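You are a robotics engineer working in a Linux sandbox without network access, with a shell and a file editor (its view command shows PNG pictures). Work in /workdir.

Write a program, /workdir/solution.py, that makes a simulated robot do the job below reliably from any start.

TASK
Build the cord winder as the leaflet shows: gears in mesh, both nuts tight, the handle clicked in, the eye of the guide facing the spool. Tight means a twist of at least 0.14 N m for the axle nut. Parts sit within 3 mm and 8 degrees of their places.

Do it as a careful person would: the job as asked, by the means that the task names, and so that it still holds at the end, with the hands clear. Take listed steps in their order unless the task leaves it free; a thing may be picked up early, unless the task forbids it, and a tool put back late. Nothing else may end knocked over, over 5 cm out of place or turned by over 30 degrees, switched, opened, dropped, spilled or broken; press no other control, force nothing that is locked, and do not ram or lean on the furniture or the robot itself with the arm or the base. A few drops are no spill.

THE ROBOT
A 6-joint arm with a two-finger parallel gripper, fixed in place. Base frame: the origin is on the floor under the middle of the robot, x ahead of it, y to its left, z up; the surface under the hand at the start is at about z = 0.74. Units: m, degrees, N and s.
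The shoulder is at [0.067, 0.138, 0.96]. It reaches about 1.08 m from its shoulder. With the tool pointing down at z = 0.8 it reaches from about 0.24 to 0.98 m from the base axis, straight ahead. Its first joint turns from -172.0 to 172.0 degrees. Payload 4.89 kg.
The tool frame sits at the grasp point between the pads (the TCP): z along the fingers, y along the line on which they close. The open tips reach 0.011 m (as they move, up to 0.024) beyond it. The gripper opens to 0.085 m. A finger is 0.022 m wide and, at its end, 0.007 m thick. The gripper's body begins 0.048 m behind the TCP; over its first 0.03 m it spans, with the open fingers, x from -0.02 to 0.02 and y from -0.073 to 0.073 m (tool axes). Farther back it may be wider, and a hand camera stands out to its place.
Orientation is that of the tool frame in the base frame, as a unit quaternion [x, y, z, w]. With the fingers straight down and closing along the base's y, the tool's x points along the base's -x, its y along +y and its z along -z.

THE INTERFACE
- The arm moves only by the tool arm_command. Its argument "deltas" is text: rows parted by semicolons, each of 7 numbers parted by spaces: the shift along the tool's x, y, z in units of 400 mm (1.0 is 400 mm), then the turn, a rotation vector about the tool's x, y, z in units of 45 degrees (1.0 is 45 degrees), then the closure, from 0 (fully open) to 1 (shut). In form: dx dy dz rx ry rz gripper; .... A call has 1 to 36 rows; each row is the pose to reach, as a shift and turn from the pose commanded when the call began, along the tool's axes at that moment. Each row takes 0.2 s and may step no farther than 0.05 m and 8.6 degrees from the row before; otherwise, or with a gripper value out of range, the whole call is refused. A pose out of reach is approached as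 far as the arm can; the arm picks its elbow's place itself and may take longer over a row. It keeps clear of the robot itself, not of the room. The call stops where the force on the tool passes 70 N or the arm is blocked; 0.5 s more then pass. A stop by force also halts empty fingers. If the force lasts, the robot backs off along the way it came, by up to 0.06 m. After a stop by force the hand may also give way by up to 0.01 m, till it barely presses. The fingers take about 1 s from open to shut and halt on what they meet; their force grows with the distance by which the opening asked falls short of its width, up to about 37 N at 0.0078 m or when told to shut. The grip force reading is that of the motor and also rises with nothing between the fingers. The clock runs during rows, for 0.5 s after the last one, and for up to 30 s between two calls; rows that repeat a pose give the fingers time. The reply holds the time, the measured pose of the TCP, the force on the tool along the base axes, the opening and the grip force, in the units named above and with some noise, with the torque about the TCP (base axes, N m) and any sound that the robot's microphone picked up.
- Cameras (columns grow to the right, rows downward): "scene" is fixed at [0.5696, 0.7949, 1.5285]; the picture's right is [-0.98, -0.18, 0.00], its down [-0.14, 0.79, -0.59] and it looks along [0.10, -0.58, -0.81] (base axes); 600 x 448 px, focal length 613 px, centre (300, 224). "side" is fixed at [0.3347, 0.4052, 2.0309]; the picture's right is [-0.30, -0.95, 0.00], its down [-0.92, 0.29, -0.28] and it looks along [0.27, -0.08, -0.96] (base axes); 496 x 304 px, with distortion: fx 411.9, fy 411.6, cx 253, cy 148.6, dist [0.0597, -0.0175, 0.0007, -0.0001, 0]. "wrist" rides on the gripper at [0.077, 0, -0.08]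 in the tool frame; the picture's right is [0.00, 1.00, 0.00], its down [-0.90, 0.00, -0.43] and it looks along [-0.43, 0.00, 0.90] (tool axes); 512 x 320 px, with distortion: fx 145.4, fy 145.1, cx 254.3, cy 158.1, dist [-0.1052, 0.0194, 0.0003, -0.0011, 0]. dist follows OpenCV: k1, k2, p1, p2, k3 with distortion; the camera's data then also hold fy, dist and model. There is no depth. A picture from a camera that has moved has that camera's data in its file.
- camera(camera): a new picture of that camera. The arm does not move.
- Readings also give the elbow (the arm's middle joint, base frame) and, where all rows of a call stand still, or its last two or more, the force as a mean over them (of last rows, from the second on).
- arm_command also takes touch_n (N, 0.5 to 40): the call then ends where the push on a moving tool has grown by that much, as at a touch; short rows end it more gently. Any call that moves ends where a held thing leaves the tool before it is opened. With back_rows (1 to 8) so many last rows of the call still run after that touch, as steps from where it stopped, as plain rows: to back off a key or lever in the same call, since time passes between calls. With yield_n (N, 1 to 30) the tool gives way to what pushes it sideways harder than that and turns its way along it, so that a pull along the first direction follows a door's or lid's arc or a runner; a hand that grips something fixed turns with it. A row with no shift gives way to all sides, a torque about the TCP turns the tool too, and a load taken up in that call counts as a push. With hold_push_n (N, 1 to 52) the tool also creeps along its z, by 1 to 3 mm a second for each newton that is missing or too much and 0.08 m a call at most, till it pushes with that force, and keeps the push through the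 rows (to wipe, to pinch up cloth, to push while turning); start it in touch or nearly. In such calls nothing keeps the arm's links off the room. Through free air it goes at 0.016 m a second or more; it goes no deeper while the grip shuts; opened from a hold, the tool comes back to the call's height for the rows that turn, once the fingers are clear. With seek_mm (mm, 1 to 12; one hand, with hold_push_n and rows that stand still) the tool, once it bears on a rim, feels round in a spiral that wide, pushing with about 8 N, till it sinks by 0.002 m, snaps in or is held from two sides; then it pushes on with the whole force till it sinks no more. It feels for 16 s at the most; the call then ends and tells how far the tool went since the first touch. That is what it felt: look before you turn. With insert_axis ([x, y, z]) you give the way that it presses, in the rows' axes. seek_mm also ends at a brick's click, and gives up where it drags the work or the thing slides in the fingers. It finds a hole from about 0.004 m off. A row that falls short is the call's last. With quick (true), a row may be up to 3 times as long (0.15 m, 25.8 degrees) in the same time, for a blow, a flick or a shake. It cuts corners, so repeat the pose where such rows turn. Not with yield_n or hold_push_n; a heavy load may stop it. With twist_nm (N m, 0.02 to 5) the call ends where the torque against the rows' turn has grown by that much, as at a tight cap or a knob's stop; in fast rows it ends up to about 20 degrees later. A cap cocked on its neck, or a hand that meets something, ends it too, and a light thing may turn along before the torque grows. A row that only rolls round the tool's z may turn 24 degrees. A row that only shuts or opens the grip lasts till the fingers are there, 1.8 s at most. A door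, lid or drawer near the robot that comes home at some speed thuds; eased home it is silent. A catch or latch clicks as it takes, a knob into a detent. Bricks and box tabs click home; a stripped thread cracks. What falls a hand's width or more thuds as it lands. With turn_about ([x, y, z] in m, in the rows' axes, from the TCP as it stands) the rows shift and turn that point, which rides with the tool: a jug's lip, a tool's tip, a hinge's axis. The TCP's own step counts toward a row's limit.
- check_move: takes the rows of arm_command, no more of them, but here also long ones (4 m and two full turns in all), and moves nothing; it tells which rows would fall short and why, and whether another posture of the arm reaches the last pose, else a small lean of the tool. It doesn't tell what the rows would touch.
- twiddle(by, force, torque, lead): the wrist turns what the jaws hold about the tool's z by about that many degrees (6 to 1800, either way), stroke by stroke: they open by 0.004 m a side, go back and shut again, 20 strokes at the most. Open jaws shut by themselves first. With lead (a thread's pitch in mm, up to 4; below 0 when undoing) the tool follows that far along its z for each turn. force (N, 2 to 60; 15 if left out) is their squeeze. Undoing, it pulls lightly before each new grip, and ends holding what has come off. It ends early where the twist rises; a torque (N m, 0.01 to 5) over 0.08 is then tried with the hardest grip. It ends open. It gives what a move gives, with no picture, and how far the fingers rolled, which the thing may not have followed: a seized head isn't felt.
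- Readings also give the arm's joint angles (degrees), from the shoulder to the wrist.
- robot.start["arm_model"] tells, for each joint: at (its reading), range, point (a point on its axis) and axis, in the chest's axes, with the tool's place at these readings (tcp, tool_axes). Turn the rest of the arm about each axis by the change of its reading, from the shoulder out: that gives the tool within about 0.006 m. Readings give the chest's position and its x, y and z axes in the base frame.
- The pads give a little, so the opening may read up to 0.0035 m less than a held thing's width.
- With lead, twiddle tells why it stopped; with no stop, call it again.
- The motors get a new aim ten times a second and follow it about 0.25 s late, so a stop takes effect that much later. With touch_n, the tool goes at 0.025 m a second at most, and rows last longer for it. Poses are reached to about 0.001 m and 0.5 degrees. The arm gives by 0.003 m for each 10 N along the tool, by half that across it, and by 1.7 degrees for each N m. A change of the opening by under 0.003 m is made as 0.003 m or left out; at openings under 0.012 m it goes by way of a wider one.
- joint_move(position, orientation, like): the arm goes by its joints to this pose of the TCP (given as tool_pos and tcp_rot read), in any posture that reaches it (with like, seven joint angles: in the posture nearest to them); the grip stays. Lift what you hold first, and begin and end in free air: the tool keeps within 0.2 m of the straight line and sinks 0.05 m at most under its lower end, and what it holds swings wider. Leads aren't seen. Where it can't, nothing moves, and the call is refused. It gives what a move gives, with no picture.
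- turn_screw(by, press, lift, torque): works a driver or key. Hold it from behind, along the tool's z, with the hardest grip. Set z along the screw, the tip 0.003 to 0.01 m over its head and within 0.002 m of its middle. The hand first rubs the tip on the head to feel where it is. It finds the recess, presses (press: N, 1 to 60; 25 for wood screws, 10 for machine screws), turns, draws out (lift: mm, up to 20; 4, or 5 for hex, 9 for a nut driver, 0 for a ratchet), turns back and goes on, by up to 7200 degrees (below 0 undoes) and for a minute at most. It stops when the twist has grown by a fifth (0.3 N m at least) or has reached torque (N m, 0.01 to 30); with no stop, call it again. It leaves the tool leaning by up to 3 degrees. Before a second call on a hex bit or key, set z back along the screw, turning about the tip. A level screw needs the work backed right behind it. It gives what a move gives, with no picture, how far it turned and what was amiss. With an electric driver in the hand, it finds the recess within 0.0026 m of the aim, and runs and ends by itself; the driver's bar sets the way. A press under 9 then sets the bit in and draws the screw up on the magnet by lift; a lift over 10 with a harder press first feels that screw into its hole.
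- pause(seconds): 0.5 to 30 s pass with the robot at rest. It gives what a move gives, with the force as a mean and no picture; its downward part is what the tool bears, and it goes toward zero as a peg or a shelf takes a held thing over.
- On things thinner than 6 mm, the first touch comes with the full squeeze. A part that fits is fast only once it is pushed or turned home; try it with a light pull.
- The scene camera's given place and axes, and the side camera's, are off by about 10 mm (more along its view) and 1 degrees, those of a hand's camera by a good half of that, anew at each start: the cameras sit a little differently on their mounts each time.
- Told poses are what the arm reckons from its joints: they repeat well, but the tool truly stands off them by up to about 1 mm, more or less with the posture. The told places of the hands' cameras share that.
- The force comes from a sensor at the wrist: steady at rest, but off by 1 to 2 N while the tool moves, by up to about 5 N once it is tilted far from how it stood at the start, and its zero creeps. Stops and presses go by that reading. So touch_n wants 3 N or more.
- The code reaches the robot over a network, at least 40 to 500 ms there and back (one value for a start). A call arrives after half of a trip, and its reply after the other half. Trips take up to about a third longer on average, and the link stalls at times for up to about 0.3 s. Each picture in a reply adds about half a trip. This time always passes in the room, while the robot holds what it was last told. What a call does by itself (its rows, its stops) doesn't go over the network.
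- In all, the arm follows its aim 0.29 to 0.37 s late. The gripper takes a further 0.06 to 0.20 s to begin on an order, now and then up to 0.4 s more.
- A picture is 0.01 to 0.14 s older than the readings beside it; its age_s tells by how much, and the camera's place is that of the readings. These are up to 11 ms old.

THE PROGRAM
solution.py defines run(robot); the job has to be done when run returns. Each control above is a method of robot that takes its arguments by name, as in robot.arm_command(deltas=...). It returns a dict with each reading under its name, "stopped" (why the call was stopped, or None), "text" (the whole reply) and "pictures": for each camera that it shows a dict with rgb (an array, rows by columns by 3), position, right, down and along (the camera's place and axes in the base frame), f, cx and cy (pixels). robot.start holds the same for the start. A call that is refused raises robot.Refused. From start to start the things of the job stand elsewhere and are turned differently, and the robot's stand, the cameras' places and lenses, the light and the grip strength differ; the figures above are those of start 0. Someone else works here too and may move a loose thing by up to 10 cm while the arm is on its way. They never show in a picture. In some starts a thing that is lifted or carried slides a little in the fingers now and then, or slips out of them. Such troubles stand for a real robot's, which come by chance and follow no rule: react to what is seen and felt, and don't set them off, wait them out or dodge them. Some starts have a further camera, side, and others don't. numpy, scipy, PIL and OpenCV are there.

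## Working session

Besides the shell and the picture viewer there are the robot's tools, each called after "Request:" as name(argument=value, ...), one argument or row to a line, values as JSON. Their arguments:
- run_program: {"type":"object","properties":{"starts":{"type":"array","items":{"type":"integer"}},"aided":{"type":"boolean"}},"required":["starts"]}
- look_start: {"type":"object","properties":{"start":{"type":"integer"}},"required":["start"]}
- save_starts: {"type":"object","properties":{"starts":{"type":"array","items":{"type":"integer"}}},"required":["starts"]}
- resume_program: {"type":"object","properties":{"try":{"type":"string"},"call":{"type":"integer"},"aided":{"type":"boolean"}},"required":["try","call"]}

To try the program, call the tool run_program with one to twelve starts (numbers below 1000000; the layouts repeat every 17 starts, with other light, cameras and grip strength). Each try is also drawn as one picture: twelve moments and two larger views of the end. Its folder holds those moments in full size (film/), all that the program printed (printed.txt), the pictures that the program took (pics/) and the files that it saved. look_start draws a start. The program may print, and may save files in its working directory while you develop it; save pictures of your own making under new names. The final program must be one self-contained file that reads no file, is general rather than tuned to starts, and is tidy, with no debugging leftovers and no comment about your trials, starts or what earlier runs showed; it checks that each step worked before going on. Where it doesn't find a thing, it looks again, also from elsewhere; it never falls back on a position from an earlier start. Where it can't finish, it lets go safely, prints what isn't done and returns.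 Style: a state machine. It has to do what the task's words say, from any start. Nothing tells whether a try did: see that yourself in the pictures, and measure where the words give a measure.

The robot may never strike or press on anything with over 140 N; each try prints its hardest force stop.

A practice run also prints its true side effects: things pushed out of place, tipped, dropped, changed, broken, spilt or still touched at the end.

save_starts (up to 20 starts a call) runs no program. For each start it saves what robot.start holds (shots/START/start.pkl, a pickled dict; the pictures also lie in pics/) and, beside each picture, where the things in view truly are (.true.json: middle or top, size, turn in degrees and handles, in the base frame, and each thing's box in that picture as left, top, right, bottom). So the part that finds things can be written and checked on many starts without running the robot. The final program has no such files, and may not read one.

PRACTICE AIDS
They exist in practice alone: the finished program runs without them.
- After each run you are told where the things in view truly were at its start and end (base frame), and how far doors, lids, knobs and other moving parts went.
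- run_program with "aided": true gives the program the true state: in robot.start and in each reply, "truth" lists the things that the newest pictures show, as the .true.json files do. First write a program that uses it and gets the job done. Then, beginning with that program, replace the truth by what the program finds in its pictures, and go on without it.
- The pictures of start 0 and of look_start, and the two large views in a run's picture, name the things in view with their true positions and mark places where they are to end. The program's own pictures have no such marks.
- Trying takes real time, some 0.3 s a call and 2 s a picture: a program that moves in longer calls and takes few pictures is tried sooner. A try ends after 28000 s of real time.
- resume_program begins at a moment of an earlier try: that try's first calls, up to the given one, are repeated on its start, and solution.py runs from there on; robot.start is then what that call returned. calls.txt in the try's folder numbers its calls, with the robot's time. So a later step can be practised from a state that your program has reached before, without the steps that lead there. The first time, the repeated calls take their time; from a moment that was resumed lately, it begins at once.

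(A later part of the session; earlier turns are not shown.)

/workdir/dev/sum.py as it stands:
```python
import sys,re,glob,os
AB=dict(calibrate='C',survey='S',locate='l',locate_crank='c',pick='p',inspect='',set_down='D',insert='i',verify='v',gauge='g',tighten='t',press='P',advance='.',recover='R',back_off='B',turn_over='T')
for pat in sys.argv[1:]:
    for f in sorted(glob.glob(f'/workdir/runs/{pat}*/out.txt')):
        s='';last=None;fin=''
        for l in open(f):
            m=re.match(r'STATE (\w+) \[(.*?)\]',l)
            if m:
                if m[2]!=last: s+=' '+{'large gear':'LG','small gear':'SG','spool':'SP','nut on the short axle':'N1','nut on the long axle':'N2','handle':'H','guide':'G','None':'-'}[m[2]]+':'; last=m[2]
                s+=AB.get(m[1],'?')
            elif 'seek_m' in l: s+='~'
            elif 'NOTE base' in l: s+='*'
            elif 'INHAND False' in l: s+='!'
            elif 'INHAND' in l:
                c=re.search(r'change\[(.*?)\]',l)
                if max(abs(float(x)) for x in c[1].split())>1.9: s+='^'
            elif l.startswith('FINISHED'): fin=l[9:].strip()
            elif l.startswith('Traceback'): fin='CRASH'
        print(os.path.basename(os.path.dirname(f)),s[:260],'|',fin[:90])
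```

```bash
cd /workdir; cat src/g_arm.py src/h_plan.py
```

```text
# ---------------------------------------------------------------- the arm

MAX_ROLL = 160
MAX_TILT = 56
MAX_STRETCH = 0.81
SHOULDER = np.array([0.06, 0, 0.96])  # where the axes of the first two joints cross
HAND_LENGTH, WRIST_LENGTH, WRIST_OFFSET = 0.242, 0.1, 0.134


class Dropped(Exception):
    """The held part has left the fingers."""


class Blocked(Exception):
    """The hand met something that was not known to be there."""


class Stuck(Exception):
    """The job cannot go on."""


def wrist_axes(p, pointing):
    """The tool's axes at this place and direction when the last joint is at zero."""
    wrist = p - HAND_LENGTH * pointing - SHOULDER
    sideways = turn(Z, heading(wrist) - np.degrees(WRIST_OFFSET / np.hypot(*wrist[:2]))) @ Y
    x = unit(np.cross(sideways, pointing))
    return np.column_stack([x, np.cross(pointing, x), pointing])


def tool_pose(p, pointing, roll):
    return Pose(p, wrist_axes(p, pointing) @ turn(Z, roll))


def roll_of(pose):
    """About the angle of the last joint at a pose of the tool."""
    return heading(pose.R[:, 0] @ wrist_axes(pose.p, pose.axis))


def stretch(wrist):
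    """How far upper arm and forearm must span for the tool to stand so, with the last joint at zero."""
    span = wrist([WRIST_LENGTH, 0, -HAND_LENGTH]) - SHOULDER
    return np.sqrt(max(span @ span - WRIST_OFFSET ** 2, 0))


def between(start, end, count):
    """Poses on the straight way to the end, turning so that the last joint stays in its range."""
    first, last = roll_of(start), roll_of(end)
    return [tool_pose(start.p + share * (end.p - start.p), unit(start.axis + share * (end.axis - start.axis)),
                      first + share * (last - first)) for share in np.arange(1, count + 1) / count]


class Arm:
    """Moves the tool to poses in the base frame, and keeps track of the commanded pose."""

    def __init__(self, robot):
        self.robot, self.offset, self.opening = robot, np.zeros(3), FULL_OPENING
        self.heard_snap = False
        self.settle()
        self.pose = self.measured

    def settle(self):
        self.reply = self.robot.pause(seconds=0.5)

    @property
    def measured(self):
        return Pose(self.reply["tool_pos"] + self.offset, Rotation.from_quat(self.reply["tcp_rot"]).as_matrix())

    @property
    def width(self):
        return self.reply["gripper_width"]

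    def send(self, poses, **options):
        """One call of arm_command. Returns why it stopped early, or None."""
        start, rows = self.pose, []
        for pose in poses:
            step = start.inverse() @ pose
            row = (*step.p / 0.4, *Rotation.from_matrix(step.R).as_rotvec(degrees=True) / 45,
                   1 - self.opening / FULL_OPENING)
            rows.append(" ".join(f"{value:.6f}" for value in row))
        self.reply = self.robot.arm_command(deltas="; ".join(rows), **options)
        stopped = self.reply["stopped"]
        self.heard_snap |= "snap" in self.reply["text"].partition("heard:")[2]
        if stopped and "as was asked" in stopped:
            way = unit(poses[-1].p - ([start] + poses)[-2].p)
            self.pose = poses[-1].shifted(way * (way @ (self.measured.p - poses[-1].p)))
        else:
            self.pose = poses[-1].toward(self.measured, 1 if stopped or "hold_push_n" in options else 0.15)
        if np.any(np.greater(self.pose.gap(self.measured), (0.0013, 0.8))):
            self.pose = self.measured
        if stopped and "left the tool" in stopped:
            raise Dropped
        return stopped

    def move(self, target, stride=0.04, **options):
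        """Goes straight to a pose. Returns why it stopped early, or None."""
        probe = [self.pose] + between(self.pose, target, 8)
        distance, angle = 8 * np.max([a.gap(b) for a, b in zip(probe, probe[1:])], axis=0)
        poses = between(self.pose, target, int(max(distance / stride, angle / 8)) + 1)
        for first in range(0, len(poses), 36):
            stopped = self.send(poses[first:first + 36], **options)
            if stopped:
                return stopped
        return None

    def feel(self, target, force=5):
        """Goes slowly toward a pose until something is touched. Returns whether it was."""
        return bool(self.move(target, stride=0.004, touch_n=force))

    def grip(self, opening):
        self.opening = min(opening, FULL_OPENING)
        self.send([self.pose])

    def push(self, force, rows=6, **options):
        """Presses straight down for a moment, then takes the load off."""
        self.send([self.pose] * rows, hold_push_n=force, insert_axis=(-Z @ self.pose.R).tolist(), **options)
        self.move(self.pose.shifted(0.0001 * max(self.reply["force"][2], 0) * Z), stride=0.004)

    def screw(self, degrees, torque):
        """Turns a nut with a pitch of one millimetre. Returns whether the torque was reached."""
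        self.reply = self.robot.twiddle(by=degrees, lead=1.0 if degrees > 0 else -1.0, torque=torque)
        self.pose, self.opening = self.measured, min(self.width, FULL_OPENING)
        return "rose to the torque" in (self.reply["stopped"] or "")


# ---------------------------------------------------------------- planning

STANDOFF = Pose(-0.045 * Z)  # from where the tool closes in on a part
TIGHT = 10                   # the cost from which the hand may brush against something


@dataclass
class Grasp:
    """A way of holding a part."""

    kind: Kind
    tool: Pose      # the tool in the part's frame
    width: float    # of the part between the pads
    opening: float  # of the fingers on the way in and out
    down: tuple = (0, 0, 1)  # the way of gravity in the tool's frame when the part was lifted

    @property
    def bite(self):
        """How far from the fingertips the part reaches in between the pads."""
        points = self.tool.local(self.kind.shape.points)
        touching = (np.abs(points[:, 1]) > self.width / 2 - 0.0008) & (np.abs(points[:, 0]) < 0.011)
        return tip_reach(self.width) - points[touching, 2].min(initial=1)

    def suited(self, place):
        """The place, with a round part that lies there rolled so that the hand is on top."""
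        if place.tilt < 45 or self.kind.period == 180:
            return place
        return place @ Pose(R=turn(Z, heading(-Z @ place.R) - heading(self.tool.axis)))


class Room:
    """Judges how much room the hand has among the things on the table."""

    # Millimetres to spare beside and below the hand's generous outline, and the cost of having no more.
    TIERS = (10, 1, 0), (6, 1, 0.3), (4, 1, 0.8), (2, 1, 2), (0, 0.5, 5), (-2, 0, 12), (-4, -0.5, 20)

    def __init__(self, bench, without=None):
        self.terrain = bench.terrain(without)
        self.margins = [(self.terrain.widened(beside * MM), below * MM, cost) for beside, below, cost in self.TIERS]
        table, wide = self.terrain.middle, self.margins[0][0].heights
        self.clutter = Terrain(table, np.float32(bench.clutter * (table[2] + 0.11)))
        self.airspace = Terrain(table, np.maximum(wide, self.clutter.heights))

    def cost(self, tool, *openings):
        """0 where the hand has plenty of room, more where it is tight, infinite where it cannot go."""
        wrist = tool_pose(tool.p, tool.axis, 0)
        if abs(roll_of(tool)) > MAX_ROLL or tool.tilt < 180 - MAX_TILT or stretch(wrist.shifted(0.06 * Z)) > MAX_STRETCH:
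            return np.inf
        points = np.vstack([tool(hand_skin(opening)) for opening in openings] + [wrist(FOREARM)])
        cost = np.inf
        cells = self.terrain.cells(points)
        for terrain, below, price in reversed(self.margins):
            if (points[:, 2] - terrain.heights[cells]).min() < below:
                break
            cost = price
        return cost + 60 * max(-self.clutter.headroom(points), 0) + abs(roll_of(tool)) / 1000

    def way_out(self, body):
        """The shortest level shift that gets a body out from under whatever overhangs it."""
        shifts = (np.argwhere(disc(7)[..., None]) - [7, 7, 0]) * 0.002
        covered = self.terrain.widened(0.002).headroom(body + shifts[:, None]) < -0.006
        return shifts[np.argmin(np.linalg.norm(shifts, axis=1) + covered)]

    def cruising_level(self, start, end, load):
        """The height of the TCP at which the hand and its load pass over everything on the way."""
        distance, angle = start.gap(end)
        floor = self.terrain.middle[2] + (0.075 if np.linalg.norm((end.p - start.p)[:2]) > 0.08 else 0)
        levels = [start.p[2], end.p[2]]
        for pose in [start] + between(start, end, int(distance / 0.015 + angle / 6) + 12):
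            points = np.vstack([pose(load), tool_pose(pose.p, pose.axis, 0)(FOREARM)])
            levels.append(pose.p[2] + 0.008 - min(self.airspace.headroom(points), points[:, 2].min() - floor))
        return max(levels)

    def viewpoints(self, spot, top, present):
        """Two poses of the tool from which the camera sees a spot closely and from different sides."""
        options, outward = [], unit((spot - SHOULDER) * [1, 1, 0])
        lean = 0.5 * (stretch(tool_pose(spot + 0.03 * outward + 0.15 * Z, -Z, 0)) > MAX_STRETCH)
        for roll, height, aside in itertools.product(range(-140, 141, 35), (0.035, 0.06, 0.09, 0.13, 0.2),
                                                     (0.015, -0.02, 0.05)):
            tool = tool_pose(np.r_[spot[:2], top + 0.04 * lean], unit(lean * outward - Z), roll)
            tool = tool @ Pose((-aside, 0, -height))
            hidden = self.terrain.hides(spot + around(0.014, 0.004, 0.008)[0], tool(CAMERA_PLACE)).mean()
            cost = 3 * self.cost(tool.shifted(-0.008 * Z), FULL_OPENING) + 6 * hidden + 20 * height
            options.append((cost + 12 * abs(aside - 0.015) + abs(roll - roll_of(present)) / 400, roll, tool))
        pairs = [(a, b) for a, b in itertools.combinations(options, 2) if 70 <= abs(a[1] - b[1]) <= 140]
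        best = min(pairs, key=lambda pair: pair[0][0] + pair[1][0])
        return [tool for cost, roll, tool in sorted(best, key=lambda o: abs(o[1] - roll_of(present))) if cost < 3 * TIGHT]


@functools.lru_cache(maxsize=None)
def holds(kind):
    """Ways to have a part between the pads without touching it elsewhere, each with a cost."""
    pitches = [sign * pitch for pitch in (15, 25, 35, 40, 45, 50, 55, 70, 90, 110) for sign in (-1, 1)]
    ways = [(turn(Y, pitch) @ DOWN, kind.width, kind.grip_level, 1 + abs(pitch) / 40) for pitch in pitches]
    ways += [(DOWN, kind.width, kind.grip_level, 0)]
    ways += [(turn(X, side), kind.height, kind.height / 2, 4) for side in (-90, 90) if kind.height > 0.04]
    found = []
    for (R, width, level, cost), depth, side in itertools.product(ways, (11, 8, 6, 4.5, 3.5), (0, -1, 1)):
        contact = np.array([side * (11 - depth) * MM, 0, tip_reach(width) - depth * MM])
        tool = Pose(level * Z - R @ contact, R)
        boxes = np.sort(np.vstack([finger_boxes(width + 0.0015), WRIST_BOXES]), axis=1) + [[0, 0, 0], [0, 0, 0.002]]
        for spin in (0, 90) if kind.period == 180 else (0,):
            points = tool.turned(turn(Z, spin), np.zeros(3)).local(thinned(kind.shape.points, 3000))[:, None]
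            if (depth < 11 or not side) and not np.all((points > boxes[:, 0]) & (points < boxes[:, 1]), -1).any():
                found.append((cost + 12 / depth + abs(side) * (11 - depth) / 12 - spin / 90, spin, tool, width))
    flip = kind.reversed(Pose())
    return found + [(cost, spin, flip @ tool, width) for cost, spin, tool, width in found if kind.reversible]


def grasps(kind, pose):
    """Grasps that the arm can reach on a part at this pose, the cheapest first."""
    slope = heading(Z @ pose.R) if 1 < pose.tilt < 179 else 0
    options = []
    for cost, spin, tool, width in holds(kind):
        for angle in (spin, spin + 180) if kind.period == 180 else slope + np.arange(0, 360, 15):
            turned = tool.turned(turn(Z, angle), np.zeros(3))
            _, closing, pointing = Z @ pose.R @ turned.R
            if pointing < -np.cos(np.radians(MAX_TILT)):
                slant = 2 * abs(closing) + 2 * (1 + pointing)
                options += [(cost + slant + extra, Grasp(kind, turned, width, width + gap))
                            for gap, extra in ((0.012, 0), (0.007, 0.7))]
    return sorted(options, key=lambda option: option[0])


def best_target(room, grasp, targets):
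    """Of the (cost, pose) choices for a held part, the cheapest once the hand's room is counted."""
    best = (np.inf, None)
    for cost, target in targets:
        if cost < best[0]:
            cost += room.cost(grasp.suited(target) @ grasp.tool, grasp.opening)
            best = min(best, (cost, target), key=lambda choice: choice[0])
    return best


def best_grasp(room, kind, pose, targets):
    """The cheapest grasp with which a part can be taken and brought to one of the targets, and its cost."""
    best, at_target = (np.inf, None), {}
    for cost, grasp in grasps(kind, pose):
        if cost >= best[0]:
            break
        tool, in_hand = pose @ grasp.tool, grasp.tool.inverse()
        key = tuple(np.r_[grasp.opening, in_hand.p, in_hand.R[:, 0 if kind.period else 2]].round(4))
        if cost + at_target.get(key, 0) >= best[0]:
            continue
        cost += room.cost(tool, grasp.opening, grasp.width)
        if cost < best[0] and room.cost(tool @ STANDOFF, grasp.opening) < TIGHT:
            if key not in at_target:
                at_target[key] = best_target(room, grasp, targets)[0]
            best = min(best, (cost + at_target[key], grasp), key=lambda choice: choice[0])
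    return best


def choose_grasp(room, part, targets):
    """The cost of the best grasp, that grasp or None, and the pose that the part is then taken to have."""
    return min((best_grasp(room, part.kind, way, targets) + (way,) for way in part.ways()), key=lambda plan: plan[0])


def best_resting_place(room, grasp, places, targets):
    """Where to lay a held part so that it is easily taken on to one of the targets; None if nowhere."""
    places = [(cost, grasp.suited(place)) for cost, place in places]
    places = [(cost + room.cost(place @ grasp.tool, grasp.opening), place) for cost, place in places]
    best = (np.inf, None)
    for tried, (cost, place) in enumerate(sorted(places, key=lambda choice: choice[0])):
        if cost == np.inf or best[0] < TIGHT * (0.65 + tried / 40):
            break
        cost += min(best_grasp(room, grasp.kind, place, targets)[0], 10 * TIGHT)
        best = min(best, (cost, place), key=lambda choice: choice[0])
    return best[1]


def survey_poses(base, attempt=0):
    """Poses from which the camera covers the board and the table round it; they differ by attempt."""
    if attempt == 0:
        stations = [(-0.25, 0.07, 0.18, 0), (0, 0.09, 0.17, 0), (0.25, 0.07, 0.18, 0)]
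    elif attempt % 2:
        stations = [(-0.33, 0.05, 0.18, -20), (-0.15, 0.1, 0.16, 20), (0, 0.02, 0.2, 0), (0.15, 0.1, 0.16, -20),
                    (0.33, 0.05, 0.18, 20)]
    else:
        stations = [(x, 0.08, 0.2, -70) for x in (0.3, 0.1, -0.1, -0.3)] + [(x, -0.08, 0.22, 0) for x in (-0.3, 0, 0.3)]
    return [base @ Pose(place, turn(Z, 90 + yaw) @ DOWN) for *place, yaw in stations]


def calibration_poses(base):
    """Poses that show the base with the hand turned and tilted, which brings out the camera's mount."""
    frame = base @ Pose(R=turn(Z, 90))
    turned = [frame @ Pose(turn(Z, yaw) @ [0.06, 0, 0.115], turn(Z, yaw) @ DOWN) for yaw in (-90, 0, 90)]
    tilted = [frame @ Pose([0.06, -0.07 * side, 0.125], turn(X, 35 * side) @ DOWN) for side in (1, -1)]
    return [tilted[0], *turned, tilted[1]]
```

```bash
cd /workdir; cat src/i_job.py
```

```text
# ---------------------------------------------------------------- the job

OVERVIEWS = [(0.6, 0.14, 1.06), (0.5, 0.42, 1.06), (0.55, -0.2, 1.06), (0.38, 0.14, 1.1)]
TABLE_HEIGHT = 0.74
NUT_TORQUE = 0.25
SEATED = 0.0025  # how far from its seat a part may end
SAG = 0.02       # how far a held part may slide down before it would leave the fingers
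MAX_VISITS = 12  # how often one part may send the machine into the same state


class Builder:
    """The state machine. Each state is a method that returns the next state, or None at the end."""

    def __init__(self, robot):
        self.robot, self.arm = robot, Arm(robot)
        self.mount, self.cast = Pose(), np.zeros(3)
        self.bench = None
        self.grasp = None           # how the present part is held, while it is
        self.detour = False         # whether it is held only to be laid down again
        self.mirages = []           # places where a closer look did not show it
        self.stock_is_fresh = False
        self.crank_is_known = False
        self.visits = collections.Counter()
        self.parts = [
            Part("large gear", LARGE_GEAR, SHORT_AXLE, 0.0405),
            Part("small gear", SMALL_GEAR, LONG_AXLE, 0.0745),
            Part("spool", SPOOL, LONG_AXLE + 0.010 * Z, 0.0645),
            Part("nut on the short axle", NUT, SHORT_AXLE + 0.0292 * Z, 0.0113, 0.0057),
            Part("nut on the long axle", NUT, LONG_AXLE + 0.0632 * Z, 0.0113, 0.0057),
            Part("handle", HANDLE, SHORT_AXLE + CRANK_HOLE, 0.009, 0.002, HANDLE_STAND),
            Part("guide", GUIDE, SOCKET, 0.016, stand=GUIDE_STAND)]

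    @property
    def part(self):
        """The part whose turn it is."""
        return next((part for part in self.parts if not part.done), None)

    @property
    def seat(self):
        return self.bench.base(self.part.seat)

    @property
    def held(self):
        """The pose of the part in the hand."""
        return self.arm.measured @ self.grasp.tool.inverse()

    def run(self):
        state = self.calibrate
        try:
            while state:
                self.visits[self.part, state] += 1
                if self.visits[self.part, state] > MAX_VISITS:
                    raise Stuck(f"too many attempts at the {self.part.name}")
                try:
                    state = state()
                except Dropped:
                    state = self.recover
                except Blocked:
                    state = self.back_off
        except (Stuck, self.robot.Refused) as reason:
            print(f"Stopped: {reason}.")
        self.withdraw()
        left = [part.name for part in self.parts if not part.done]
        print("Not done: " + ", ".join(left) + "." if left else "The cord winder is built.")

    # ------------------------------------------------------------ states: finding things

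    def calibrate(self):
        """Finds the base, calibrates the camera on it, and maps the table."""
        for place in OVERVIEWS:
            self.arm.move(Pose(place, turn(Y, -25) @ DOWN))
            overview = self.photograph()
            match, base = find_base(overview, TABLE_HEIGHT)
            base, _, quality = calibrate([overview], base, Pose(), (8, 4, 2))
            if match > 0.18 and quality > 0.25:
                break
        else:
            raise Stuck("the winder base is nowhere to be seen")
        views = []
        for tool in survey_poses(base) + calibration_poses(base):
            self.arm.move(tool)
            views.append(self.photograph())
        base, _, _ = calibrate(views[1:2], base, Pose(), (16, 8, 4, 2))
        base, self.mount, quality = calibrate(views, base, Pose(), (16, 8, 4, 2, 2))
        if quality < 0.33:
            return self.calibrate
        self.cast = colour_cast(views, base)
        self.arm.offset = np.mean([view.told.p - view.tool(CAMERA_PLACE) for view in views], axis=0)
        self.arm.pose = self.arm.pose.shifted(self.arm.offset)
        views = [View(view.picture, view.tool, view.opening, self.mount, self.cast) for view in views + [overview]]
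        self.bench = Bench(base, self.parts)
        self.bench.map_surroundings(views)
        return self.take_stock(views)

    def survey(self):
        """Looks over the table again, from new places each time."""
        views = self.look_from(survey_poses(self.bench.board, self.visits[self.part, self.survey]))
        if not self.bench.track_base(views) and not self.bench.track_base(views[1:4], span=3):
            return self.survey
        return self.take_stock(views)

    def locate(self):
        """Measures the present part from close by."""
        part, spot = self.part, self.part.middle
        if part.kind is HANDLE and not self.crank_is_known:
            return self.locate_crank
        views = self.look_at(part)
        part.pose, score = self.bench.explain(views, part, spot, part.pose)
        if score < CONVINCING:
            part.pose = None
            self.mirages.append(spot)
            return self.survey
        if np.linalg.norm(part.middle - spot) > 0.012:
            return self.locate
        others = [other for other in self.parts if other.pose and not other.done and other is not part]
        if not self.stock_is_fresh and any(self.bench.has_moved(views, other) for other in others
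                                           if np.linalg.norm(other.pose.p - spot) < 0.18):
            return self.survey
        return self.pick

    def locate_crank(self):
        """Measures where the large gear has its hole for the handle, since it may have turned."""
        gear = self.parts[0]
        views, terrain = self.look_at(gear), self.bench.terrain(gear)
        if not self.bench.track_base(views):
            return self.survey
        pose, score = follow_upright(views, LARGE_GEAR, gear.pose, terrain)
        if score > CONVINCING:
            gear.pose, self.crank_is_known = Pose(gear.pose.p, pose.R), True
            self.part.seat = crank_seat(self.bench.base.local(pose(CRANK_HOLE)))
        return self.locate

    # ------------------------------------------------------------ states: bringing a part to its place

    def pick(self):
        """Grips and lifts the part, if possible so that it can be mounted without another grip."""
        part, kind, arm = self.part, self.part.kind, self.arm
        room, self.stock_is_fresh = Room(self.bench, part), False
        plan, self.detour = choose_grasp(room, part, self.targets()), False
        if plan[0] > TIGHT:
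            other = choose_grasp(room, part, self.resting_places())
            if other[0] + 5 + TIGHT * self.visits[part, self.set_down] < plan[0]:
                plan, self.detour = other, True
        _, grasp, part.pose = plan
        if not grasp:
            return self.survey
        tool = part.pose @ grasp.tool
        self.travel(tool @ STANDOFF, FULL_OPENING)
        seen, score = follow([self.photograph()], kind, part.pose, room.terrain, lean=0)
        if score < CONVINCING / 2 or np.linalg.norm((seen(kind.shape.middle) - part.middle)[:2]) > 0.004:
            return self.locate
        arm.grip(grasp.opening)
        arm.feel(tool)
        if arm.pose.gap(tool)[0] < 0.0025:
            arm.grip(0)
            if -0.004 < arm.width - grasp.width < 0.002:
                off = Pose(tool.local(arm.measured.p) * [1, 0, 1])
                self.grasp = Grasp(kind, grasp.tool @ off, grasp.width, grasp.opening, -Z @ tool.R)
                if self.lift(room):
                    return self.inspect
                self.grasp = None
            arm.grip(grasp.opening)
        arm.move(tool @ STANDOFF)
        return self.locate

    def inspect(self):
        """Looks whether the lifted part is held well enough to go on with."""
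        seen = self.measure_grasp(self.photograph())
        firm = self.grasp.bite > 0.005 or self.visits[self.part, self.set_down] > 1
        return self.insert if seen and firm and not self.detour else self.set_down

    def set_down(self):
        """Lays the held part where it can be gripped better."""
        part, room = self.part, Room(self.bench, self.part)
        part.pose = best_resting_place(room, self.grasp, self.resting_places(), self.targets()) or part.pose
        self.travel((part.pose @ self.grasp.tool).shifted((SAG + 0.02) * Z))
        drop = self.held(part.kind.shape.hull)[:, 2].min() - TABLE_HEIGHT + 0.01
        self.arm.feel(self.arm.pose.shifted(-drop * Z), force=4)
        part.top, self.crank_is_known = None if part.top is None else self.held.axis, False
        self.release()
        return self.locate

    def insert(self):
        """Lowers the held part onto its axle or into its hole."""
        part, arm, room = self.part, self.arm, Room(self.bench, self.part)
        target = best_target(room, self.grasp, self.targets())[1]
        if not target:
            return self.set_down
        self.travel(Pose(self.seat + (part.entry + SAG + 0.008) * Z, target.R) @ self.grasp.tool)
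        view = self.photograph()
        if not self.measure_grasp(view):
            return self.set_down
        base = self.bench.base if self.stock_is_fresh else self.bench.fit_base([view])
        if not base or np.linalg.norm(base(part.seat) - self.seat) > 0.003:
            return self.survey
        part.fastened = arm.heard_snap = self.crank_is_known = self.stock_is_fresh = False
        arm.move(Pose(self.seat + (part.entry + 0.015) * Z, target.R) @ self.grasp.tool)
        if not self.lower():
            return self.insert if self.visits[part, self.insert] % 3 else self.set_down
        if part.kind is HANDLE:
            self.square_crank()
        part.pose, part.top = self.held, None
        self.release()
        return self.verify

    # ------------------------------------------------------------ states: fastening and checking

    def verify(self):
        """Looks whether the part stands over its seat."""
        part, kind = self.part, self.part.kind
        upright = part.pose.tilted_to(0, np.zeros(3)).R
        part.pose = Pose(self.seat + part.travel * Z, upright)
        views = self.look_at(part, margin=0.01)
        self.bench.track_base(views)
        part.pose, score = follow_upright(views, kind, Pose(self.seat + part.travel * Z, upright),
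                                          self.bench.terrain(part), rises=(0, 0.009))
        if score < CONVINCING / 2 or np.linalg.norm((part.pose.p - self.seat)[:2]) > 0.004:
            return self.locate
        return self.gauge

    def gauge(self):
        """Feels with the fingertips how high the part stands over its seat."""
        part, arm = self.part, self.arm
        top = self.seat[2] + part.kind.height + tip_reach(part.kind.straddle)
        self.hover(np.r_[self.seat[:2], top + min(part.entry, 0.012) + 0.006], part.kind.straddle)
        touched = arm.feel(arm.pose.shifted((top - 0.006 - arm.pose.p[2]) * Z), force=4)
        rise = arm.measured.p[2] - top
        part.pose = Pose(self.seat + rise * Z, part.pose.R)
        on_its_way = touched and -SEATED < rise < part.entry - 0.001
        if on_its_way and part.kind is HANDLE and not part.fastened:
            return self.press
        arm.move(arm.pose.shifted(0.025 * Z))
        if on_its_way and rise < SEATED and (part.fastened or part.kind is not NUT):
            return self.advance
        return self.tighten if on_its_way and part.kind is NUT else self.locate

    def tighten(self):
        """Screws the nut down until it resists with the wanted torque. One that binds early is eased first."""
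        part, arm, rise = self.part, self.arm, self.part.pose.p[2] - self.seat[2]
        place, opening = part.pose.p + (tip_reach(NUT.width) + 0.0015) * Z, NUT.width + 0.01
        self.hover(place + 0.02 * Z, opening)
        if arm.feel(Pose(place, arm.pose.R)):
            arm.move(arm.pose.shifted(0.025 * Z))
            return self.verify
        if part.fastened:
            arm.screw(-360, 2 * NUT_TORQUE)
        part.fastened = any(arm.screw(1000, NUT_TORQUE) for _ in range(2 + int(rise / 0.003)))
        arm.grip(opening)
        arm.move(arm.pose.shifted(0.025 * Z))
        return self.gauge if part.fastened else self.turn_over if rise < SEATED else self.verify

    def turn_over(self):
        """A nut that lies on its seat and still spins has its wrong face up."""
        print(f"The {self.part.name} does not catch the thread, and is turned over.")
        self.part.top = -Z
        return self.pick

    def press(self):
        """Presses on the handle with the closed fingertips, harder each time, until it clicks in."""
        for force in (25, 38, 52):
            if not self.arm.heard_snap:
                self.arm.push(force, rows=10)
        self.arm.move(self.arm.pose.shifted(0.015 * Z))
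        self.part.fastened = self.arm.heard_snap or self.visits[self.part, self.press] > 2
        return self.gauge if self.part.fastened else self.verify

    def advance(self):
        print(f"The {self.part.name} is in place.")
        self.part.done, self.mirages = True, []
        return self.part and (self.locate if self.part.pose else self.survey)

    # ------------------------------------------------------------ states: mishaps

    def recover(self):
        """The part has slipped out of the fingers: back to where it lay, into its place, or elsewhere."""
        part, arm = self.part, self.arm
        print(f"The {part.name} slipped out of the fingers.")
        self.grasp = part.top = None
        arm.move(arm.pose.shifted(0.04 * Z), stride=0.02)
        for place, state in ((self.seat, self.verify), (part.middle, self.locate)):
            if np.linalg.norm((arm.pose.p - place)[:2]) < 0.035:
                return state
        return self.survey

    def back_off(self):
        print("The hand met something on its way.")
        self.arm.move(self.arm.pose.shifted(0.06 * Z), stride=0.02)
        return self.survey

    # ------------------------------------------------------------ looking

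    def photograph(self):
        self.arm.settle()
        picture = self.robot.camera(camera="wrist")["pictures"]["wrist"]
        return View(picture, self.arm.measured, self.arm.width, self.mount, self.cast)

    def look_from(self, tools):
        views = []
        for tool in tools:
            self.travel(tool, None if self.grasp else FULL_OPENING)
            views.append(self.photograph())
        return views

    def look_at(self, part, margin=0.0):
        top = part.pose(part.kind.shape.hull)[:, 2].max() + margin
        tools = Room(self.bench, part).viewpoints(part.middle, top, self.arm.pose)
        if len(tools) < 2:
            raise Stuck(f"there is no room to look at the {part.name}")
        return self.look_from(tools)

    def take_stock(self, views):
        """Updates all loose parts, the tall ones first since they hide the others."""
        for part in sorted(self.parts, key=lambda part: (part.kind is HANDLE, -part.kind.height, part is self.part)):
            if not part.done and not (self.grasp and part is self.part):
                part.pose = self.bench.find(views, part, self.mirages if part is self.part else ())
        self.stock_is_fresh = True
        return self.inspect if self.grasp else self.locate if self.part.pose else self.survey

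    def measure_grasp(self, view):
        """Updates where the held part is in the hand, for it may have slid. Returns whether it was seen."""
        if self.arm.width < self.grasp.width / 2:
            raise Dropped
        ways = -Z, view.tool.R @ self.grasp.down
        pose, score = follow_held(view, self.part.kind, self.held, self.bench.terrain(self.part), ways)
        if score > CONVINCING / 2:
            self.grasp.tool = pose.inverse() @ view.tool
        self.part.pose = self.held
        return score > CONVINCING / 2

    # ------------------------------------------------------------ moving

    def targets(self):
        """The (cost, pose) choices for setting the present part into the winder."""
        part, base = self.part, self.bench.base
        spins = np.arange(-180, 180, part.kind.period or 15)
        costs = np.abs(spins) / 10 * (part.kind is LARGE_GEAR)  # the leaflet shows its hole away from the spool
        if part.kind is SMALL_GEAR:
            spins = spins + SMALL_GEAR.period / 2 - heading(self.parts[0].pose.R[:, 0] @ base.R) * 26 / 12
        choices = [(cost, base @ Pose(part.seat + part.travel * Z, turn(Z, spin))) for cost, spin in zip(costs, spins)]
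        return sorted(choices, key=lambda choice: choice[0])

    def resting_places(self):
        """The (cost, pose) choices for laying the present part aside."""
        part, kind, places = self.part, self.part.kind, []
        if part.stand is not None:
            places = [(2, self.bench.board @ Pose(part.stand, turn(Z, spin))) for spin in range(0, 360, 90)]
        for tilt, spot in itertools.product(kind.rests[bool(places):], self.bench.free_spots(part, part.middle)):
            for R in (turn(Z, spin) @ part.pose.tilted_to(tilt, kind.shape.middle).R for spin in range(0, 360, 45)):
                foot = spot - R @ kind.shape.middle * [1, 1, 0] + (0.001 - (kind.shape.hull @ R[2]).min()) * Z
                places.append((5 * np.linalg.norm(spot - part.middle), Pose(foot, R)))
        return sorted(places, key=lambda choice: choice[0])

    def travel(self, target, opening=None):
        """Goes up, over everything on the way, and carefully down to a pose."""
        arm = self.arm
        opening = arm.opening if opening is None else opening
        load = [hand_skin(round(width, 3)) for width in (arm.width, arm.width if self.grasp else opening)]
        if self.grasp:
            load += [self.grasp.tool.local(self.part.kind.shape.hull) - SAG * Z @ pose.R for pose in (arm.pose, target)]
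        level = Room(self.bench, self.part if self.grasp else None).cruising_level(arm.pose, target, np.vstack(load))
        up, over = (pose.shifted((level - pose.p[2]) * Z) if level > pose.p[2] + 0.002 else pose
                    for pose in (arm.pose, target))
        if up is not arm.pose and arm.move(up, stride=0.025):
            raise Blocked
        arm.opening = opening
        if arm.move(over) or over is not target and arm.feel(target, force=8):
            raise Blocked

    def hover(self, place, opening):
        """Brings the empty fingers over a place, pointing down and turned so that they have room."""
        room, present = Room(self.bench, self.part), roll_of(self.arm.pose)
        roll = min(range(-90, 91, 15), key=lambda roll: abs(roll - present) / 500
                   + room.cost(tool_pose(place - 0.02 * Z, -Z, roll), opening))
        self.travel(tool_pose(place, -Z, roll))
        self.arm.grip(opening)

    def lift(self, room):
        """Lifts the gripped part, first drawing it out from under any other. Returns whether it came free."""
        part, arm = self.part, self.arm
        aside = room.way_out(part.pose(part.kind.shape.hull))
        if aside.any() and np.linalg.norm((part.middle - self.seat)[:2]) > 0.01:
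            arm.feel(arm.pose.shifted(aside + 0.002 * Z))
        return not arm.feel(arm.pose.shifted(0.025 * Z), force=8)

    def lower(self):
        """Lowers the held part, feeling for the way in if it lands early. Returns whether it went in."""
        part, arm = self.part, self.arm
        bottom = self.seat[2] + part.travel

        def sink():
            arm.feel(arm.pose.shifted((bottom - 0.005 - self.held.p[2]) * Z))
            return self.held.p[2] < bottom + 0.003

        for _ in range(3):
            if sink():
                return True
            self.measure_grasp(self.photograph())
            level = self.held.p[2]
            if level < bottom + 0.003:
                return True
            if part.kind is SMALL_GEAR and level < bottom + 0.014:
                for spin in (5, -10, 15, -20):  # tooth on tooth
                    arm.move(arm.pose.shifted(0.002 * Z).turned(turn(Z, spin), self.seat))
                    if sink():
                        return True
            else:
                arm.push(10, rows=3, seek_mm=4)
            if self.held.p[2] > level - 0.0015:
                break
        return self.held.p[2] < bottom + min(part.entry - part.travel, 0.014) / 2

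    def square_crank(self):
        """Turns the gears by the handle until it stands away from the spool, as in the leaflet."""
        base = self.bench.base
        self.part.seat = SHORT_AXLE + CRANK_HOLE
        angle = wrap(heading(base.local(self.held.p) - SHORT_AXLE) - 180)
        if abs(angle) > 3:
            for left in np.linspace(angle, 0, int(abs(angle) / 10) + 2)[1:]:
                shift = base(SHORT_AXLE + turn(Z, left) @ CRANK_HOLE) - self.held.p
                self.arm.feel(self.arm.pose.shifted(shift * [1, 1, 0]), force=10)

    def release(self):
        opening, self.grasp = self.grasp.opening, None
        self.arm.grip(opening)
        self.arm.move(self.arm.pose @ STANDOFF, stride=0.015)

    def withdraw(self):
        """Lays down whatever is held, and lifts the hand clear."""
        try:
            if self.grasp:
                self.set_down()
        except (Dropped, Blocked, self.robot.Refused):
            self.arm.grip(FULL_OPENING)
        self.arm.move(self.arm.pose.shifted(0.08 * Z))


def run(robot):
    cv2.setNumThreads(1)
    Builder(robot).run()
```

```bash
cd /workdir; ls runs | tail -20; sed -n 18,50p runs/014_start77/out.txt | cut -c1-330
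```

```text
012_start63
012_start66
013_start55
013_start56
013_start57
013_start59
013_start63
013_start66
014_start60
014_start68
014_start69
014_start70
014_start71
014_start74
014_start75
014_start77
014_start78
014_start81
014_start82
014_start84
       guide at[270.3  79.9 -16. ] tilt0 err[ 0.5 -0.5  0.6] ttilt0
STATE locate [large gear] call 28 t34 pic 9
   #29 t55 arm_ deltas=8 p[-270.1   60.8  119.2] tilt27 roll34 F[-0.6 -1.1  0.1] w85.1 g0 
   #30 t59 arm_ deltas=13 touch_=8 p[-270.1   60.6   67.9] tilt26 roll34 F[-0.6 -0.8  0.2] w85.1 g0 
   #33 t62 arm_ deltas=9 p[-285.1   51.9   69. ] tilt27 roll-35 F[ 0.2 -0.9 -0.2] w85.1 g0 
  END locate cpu1.8 at[-282.    58.9  -16. ] tilt0 err[ 0.3 -0.3  0.6] ttilt0
STATE pick [large gear] call 35 t62 pic 11
   #36 t68 arm_ deltas=7 p[-282.    59.    69.2] tilt0 roll7 F[-0.3 -0.5 -0.1] w85.1 g0 
   #37 t69 arm_ deltas=1 touch_=8 p[-281.9   59.1   65.1] tilt0 roll7 F[-0.4  0.  -0.1] w85.1 g0 
   #40 t72 arm_ deltas=1 p[-281.9   59.    65.1] tilt0 roll7 F[-0.1  0.2  0. ] w35.6 g0 
   #41 t75 arm_ deltas=12 touch_=5 p[-282.    59.    20.3] tilt0 roll7 F[ 0.3 -0.2  0. ] w35.6 g0 
   #42 t76 arm_ deltas=1 p[-281.9   58.9   20.3] tilt0 roll7 F[-0.1 -0.1  0.5] w23.9 g34 
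   #43 t77 arm_ deltas=1 touch_=5 p[-281.8   60.9   21.3] tilt0 roll7 F[-0.3  0.3 -1.1] w23.9 g34 
   #44 t79 arm_ deltas=7 touch_=8 p[-282.1   60.7   34.5] tilt0 roll7 F[ 0.   0.1 -0.5] w25.9 g0 stops so far: 1, the hardest at 74 N / stopped in row 5: the force on the tool passed its limit at 74 N (the readings are from after the stop); the commanded pose is now the measured one
   #45 t80 arm_ deltas=1 p[-282.2   60.4   34.1] tilt0 roll7 F[ 0.3 -0.3  0. ] w36.4 g0 stops so far: 1, the hardest at 74 N
   #46 t81 arm_ deltas=1 p[-281.8   59.1   64.9] tilt0 roll7 F[-0.1 -0.2 -0.2] w36.4 g0 stops so far: 1, the hardest at 74 N
  END pick cpu0.6 at[-282.    58.9  -16. ] tilt0 err[ 1.3 -2.3  0.6] ttilt0
STATE locate [large gear] call 46 t81 pic 12
   #47 t82 arm_ deltas=1 p[-281.5   59.1   68. ] tilt0 roll7 F[-0.3 -0.2 -0.3] w36.4 g0 stops so far: 1, the hardest at 74 N
   #48 t84 arm_ deltas=5 p[-270.1   60.8   67.8] tilt26 roll34 F[-0.5 -0.7 -0.4] w85.1 g0 stops so far: 1, the hardest at 74 N
   #51 t88 arm_ deltas=9 p[-284.8   52.    69. ] tilt27 roll-35 F[ 0.1 -0.8  0.4] w85.1 g0 stops so far: 1, the hardest at 74 N
  END locate cpu1.9 at[-282.6   60.5  -15.8] tilt0 err[ 0.6 -0.8  0.7] ttilt0
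STATE pick [large gear] call 53 t88 pic 14
   #54 t93 arm_ deltas=7 p[-282.8   60.2   69.5] tilt0 roll8 F[0.  0.2 0. ] w85.1 g0 stops so far: 1, the hardest at 74 N
   #55 t94 arm_ deltas=1 touch_=8 p[-282.5   60.2   65. ] tilt0 roll8 F[ 0.3 -0.2  0. ] w85.1 g0 stops so far: 1, the hardest at 74 N
   #58 t97 arm_ deltas=1 p[-282.5   60.3   65.2] tilt0 roll8 F[ 0.2 -0.2 -0.2] w36.4 g0 stops so far: 1, the hardest at 74 N
   #59 t100 arm_ deltas=12 touch_=5 p[-282.3   60.4   20.7] tilt0 roll8 F[-0.1  0.   0.5] w36.4 g0 stops so far: 1, the hardest at 74 N
   #60 t101 arm_ deltas=1 p[-282.3   60.3   20.9] tilt0 roll8 F[-0.4 -0.6  0.7] w23.9 g34 stops so far: 1, the hardest at 74 N
   #61 t103 arm_ deltas=7 touch_=8 p[-282.7   60.5   45.5] tilt0 roll8 F[ 0.  -0.3 -1.7] w23.9 g34 stops so far: 1, the hardest at 74 N
  END pick cpu0.2 at[-282.6   60.5  -15.8] tilt0 err[  0.6  -0.8 -24.3] ttilt0
STATE inspect [large gear] call 61 t103 pic 15
  INHAND True change[0. 0. 0.] 0.0deg before: at[-282.9   60.7    8.8] tilt0 err[ 0.4 -0.5  0.3] ttilt0 after: at[-282.9   60.7    8.8] tilt0 err[ 0.4 -0.5  0.3] ttilt0
  END inspect cpu0.2 at[-282.9   60.7    8.8] tilt0 err[ 0.4 -0.5  0.3] ttilt0
```

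```bash
cd /workdir; sed -n 1,60p runs/014_start78/out.txt | grep -v '^   #' | cut -c1-250; python dev/sum.py 014
```

```text
STATE calibrate [large gear] call 1 t0 pic 0
  END calibrate cpu24.6 None
       large gear None
       small gear at[179.9 -46.  -15.6] tilt0 err[-0.5 -0.5  1.1] ttilt0
       spool at[301.2   4.1 -16. ] tilt0 err[-0.1 -0.6  0.7] ttilt0
       nut on the short axle at[-64.2 143.  -19.6] tilt25 err[ 0.1 -0.8  0.6] ttilt24
       nut on the long axle at[-470.7  124.2  -11.6] tilt90 err[-409.8  -27.3    3.1] ttilt24
       handle at[-41.3 143.  -12.6] tilt73 err[-7.5  4.5  3.4] ttilt90
       guide at[267.9  79.6 -14.9] tilt0 err[-2.2 -1.   1.9] ttilt0
STATE survey [large gear] call 28 t36 pic 9
  END survey cpu10.5 None
       large gear None
       small gear at[179.9 -46.  -15.8] tilt0 err[-0.5 -0.5  0.9] ttilt0
       spool at[301.    4.2 -15.9] tilt0 err[-0.3 -0.5  0.8] ttilt0
       nut on the short axle at[-64.1 143.1 -19.5] tilt25 err[-0.2 -0.6  0.7] ttilt24
       nut on the long axle at[ 81.1  82.1 -16.1] tilt0 err[-0.1 -0.3  0.6] ttilt0
       handle at[  0.8 106.   -9.3] tilt85 err[-0.5 -0.2  1.3] ttilt90
       guide at[270.3  80.3 -15. ] tilt0 err[ 0.1 -0.4  1.7] ttilt0
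STATE survey [large gear] call 48 t83 pic 14
  END survey cpu3.2 at[-294.9   65.9  -16. ] tilt0 err[-0.1 -0.2  0.7] ttilt0
       large gear at[-294.9   65.9  -16. ] tilt0 err[-0.1 -0.2  0.7] ttilt0
       small gear at[180.3 -46.  -15.8] tilt0 err[-0.1 -0.6  0.9] ttilt0
       spool at[301.2   4.  -15.6] tilt0 err[-0.1 -0.7  1.1] ttilt0
       nut on the short axle at[-64.3 143.5 -20. ] tilt21 err[-0.4 -0.6  0.3] ttilt24
       nut on the long axle at[ 81.5  81.9 -16.4] tilt0 err[ 0.3 -0.5  0.3] ttilt0
       handle at[-43.4 141.3  -8.1] tilt90 err[-6.4  4.5  0.5] ttilt90
       guide at[270.1  79.1 -14.5] tilt0 err[-0.1 -1.6  2.3] ttilt0
STATE locate [large gear] call 71 t122 pic 21
014_start60  LG:Clpivg. SG:lpivg. SP:lpi~vg. N1:lpivgtg. N2:lpRlpivgtg. H:lclpivgPg. G:lpivg. | [] t 921.0 cpu 45 MB 197
014_start68  LG:Clpivg. SG:lpivg. SP:lpivg. N1:lpivgtg. N2:lpivgtg. H:lclpivgPg. G:lpivg. | [] t 939.0 cpu 36 MB 194
014_start69  LG:Clpivg. SG:lp^ivg. SP:lpi~vg. N1:lpivgtg. N2:lpivgtg. H:lclpi~vgPg. G:lpivg. | [] t 878.2 cpu 39 MB 194
014_start70  LG:Clpivg. SG:lpivg. SP:lpivg. N1:lpivgtg. N2:lpivgtg. H:lclpivgPg. G:lpivg. | [] t 918.8 cpu 39 MB 193
014_start71  LG:Clpivg. SG:lpivg. SP:lpivg. N1:lpivgtg. N2:lpivgtg. H:lclpivgPg. G:lpivg. | [] t 875.9 cpu 39 MB 196
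014_start74  LG:Clpivg. SG:lpivg. SP:lpivg. N1:lpivgtg. N2:lpivgtg. H:lclpi~vgPg. G:lpivg. | [] t 821.8 cpu 35 MB 195
014_start75  LG:ClpiRllpi^vg. SG:lpivg. SP:lpivg. N1:lpivgtg. N2:lpivgtg. H:lclpDlclpi^~vgPg. G:lpivg. | [] t 1079.7 cpu 45 MB 189
014_start77  LG:Clplpivg. SG:lpiRvg. SP:lpivg. N1:lpivgtg. N2:lpiRlSlpivgtTpDlpivgtg. H:lclSlpivgPg. G:lpivg. | [] t 1234.9 cpu 73 MB 194
014_start78  LG:CSSlpiRllpivg. SG:lpivg. SP:lpivg. N1:lpivgtg. N2:lpivgtg. H:lclpDlclpivgPg. G:lpivg. | [] t 1031.4 cpu 67 MB 194
014_start81  LG:Clpivg. SG:lpivg. SP:lpivg. N1:lpivgtg. N2:lpivgtg. H:lclpivgPg. G:lpivg. | [] t 915.3 cpu 37 MB 196
014_start82  LG:Clpivg. SG:lpivg. SP:lpivg. N1:lpi~vgtg. N2:lpivgtg. H:lclpivgPg. G:lpivg. | [] t 892.8 cpu 35 MB 189
014_start84  LG:Clpivg. SG:lpivg. SP:lpivg. N1:lSlpivgtg. N2:lpivgtg. H:lclpivgPg. G:lpivg. | [] t 919.9 cpu 42 MB 199
```

```bash
cd /workdir; sed -n 10,19p runs/014_start77/out.txt | cut -c1-200; grep -h "left the tool" runs/01[2-4]*/out.txt | cut -c1-330 | head -20; grep -h "passed its limit" runs/0*/out.txt | cut -c1-250 | head -20; ls runs/014_start77 runs/014_start77/pics | head -40
```

```text
   #26 t34 arm_ deltas=13 p[758.3 319.  883.6] tilt35 roll29 F[-0.1  0.8 -0.1] w85.1 g0 
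  END calibrate cpu18.0 at[-281.9   59.   -16. ] tilt0 err[ 0.3 -0.2  0.6] ttilt0
       large gear at[-281.9   59.   -16. ] tilt0 err[ 0.3 -0.2  0.6] ttilt0
       small gear at[316.7 -56.7 -17.7] tilt16 err[ 0.2 -0.2  0.7] ttilt16
       spool at[ 59.1 129.6 -16.3] tilt0 err[0.4 0.2 0.3] ttilt0
       nut on the short axle at[-158.4   45.2  -16.4] tilt0 err[-0.2  0.   0.2] ttilt0
       nut on the long axle at[207.1 133.  -16.2] tilt0 err[ 0.3 -0.4  0.4] ttilt0
       handle at[-202.3  -76.3  -16.6] tilt90 err[-0.1 -0.6  1. ] ttilt90
       guide at[270.3  79.9 -16. ] tilt0 err[ 0.5 -0.5  0.6] ttilt0
STATE locate [large gear] call 28 t34 pic 9
   #211 t525 arm_ deltas=4 p[207.  132.8 126.3] tilt0 roll-6 F[ 0.  -0.9 -0.5] w0.0 g15 stopped in row 4: the held thing left the tool; the commanded pose is now the measured one
   #258 t610 arm_ deltas=5 p[207.2 163.6  98.2] tilt0 roll-6 F[ 0.3 -0.8 -0.4] w0.0 g36 stopped in row 4: the held thing left the tool; the commanded pose is now the measured one
   #148 t268 arm_ deltas=4 p[206.5   5.9 158.2] tilt0 roll-8 F[ 0.8 -0.5 -1.1] w29.1 g1 stopped in row 4: the held thing left the tool; the commanded pose is now the measured one
   #214 t379 arm_ deltas=4 p[-61.9 145.4 109. ] tilt12 roll-15 F[ 1.7  0.4 -0.7] w0.0 g28 stopped in row 1: the held thing left the tool; the commanded pose is now the measured one
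   #43 t86 arm_ deltas=7 touch_=8 p[-221.1   93.5   45.1] tilt0 roll-13 F[ 0.6  0.  -0.8] w0.0 g16 stopped in row 7: the held thing left the tool; the commanded pose is now the measured one
   #224 t533 arm_ deltas=2 p[-58.2   6.4 108. ] tilt55 roll-22 F[ 1.1 -1.3  0.3] w0.0 g14 stopped in row 2: the held thing left the tool; the commanded pose is now the measured one
   #172 t296 arm_ deltas=3 p[ 23.9  85.3 106.6] tilt55 roll-37 F[-0.8 -0.9  0.2] w0.0 g14 stopped in row 3: the held thing left the tool; the commanded pose is now the measured one
   #209 t355 arm_ deltas=7 touch_=8 p[36.3 83.4 34.7] tilt0 roll-23 F[-0.4  0.1 -0.8] w0.0 g14 stopped in row 7: the held thing left the tool; the commanded pose is now the measured one
   #212 t531 arm_ deltas=7 touch_=8 p[206.6 133.5  29.6] tilt0 roll-7 F[-0.1 -0.5 -0.2] w0.0 g26 stopped in row 6: the held thing left the tool; the commanded pose is now the measured one
   #46 t97 arm_ deltas=3 p[-199.4   53.8  114.3] tilt0 roll55 F[ 0.2 -0.3 -0.4] w0.0 g17 stopped in row 3: the held thing left the tool; the commanded pose is now the measured one
   #108 t173 arm_ deltas=24 touch_=5 p[28.5 -0.1 98.3] tilt0 roll6 F[-0.4 -0.5  0.7] w0.0 g24 stops so far: 1, the hardest at 74 N / stopped in row 14: the held thing left the tool; the commanded pose is now the measured one
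   #228 t517 arm_ deltas=4 p[207.2 136.  126.3] tilt9 roll72 F[ 0.3 -0.7 -0.1] w0.0 g14 heard: thud / stops so far: 1, the hardest at 74 N / stopped in row 4: the held thing left the tool; the commanded pose is now the measured one
   #90 t164 arm_ deltas=3 p[-290.8   66.7  121.7] tilt15 roll-77 F[-0.6 -0.2 -1.4] w0.0 g16 heard: thud / stopped in row 3: the held thing left the tool; the commanded pose is now the measured one
   #44 t79 arm_ deltas=7 touch_=8 p[-282.1   60.7   34.5] tilt0 roll7 F[ 0.   0.1 -0.5] w25.9 g0 stops so far: 1, the hardest at 74 N / stopped in row 5: the force on the tool passed its limit at 74 N (the readings are from after the stop); the comma
runs/014_start77:
calls.txt
film
film.png
out.txt
pics
pics.pkl
printed.txt
solution.py

runs/014_start77/pics:
000_scene.json
000_scene.png
000_side.json
000_side.png
000_wrist.json
000_wrist.png
004_wrist.json
004_wrist.png
008_wrist.json
008_wrist.png
011_wrist.json
011_wrist.png
015_wrist.json
015_wrist.png
018_wrist.json
018_wrist.png
022_wrist.json
022_wrist.png
026_wrist.json
026_wrist.png
029_wrist.json
029_wrist.png
033_wrist.json
033_wrist.png
038_wrist.json
038_wrist.png
042_wrist.json
042_wrist.png
047_wrist.json
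```

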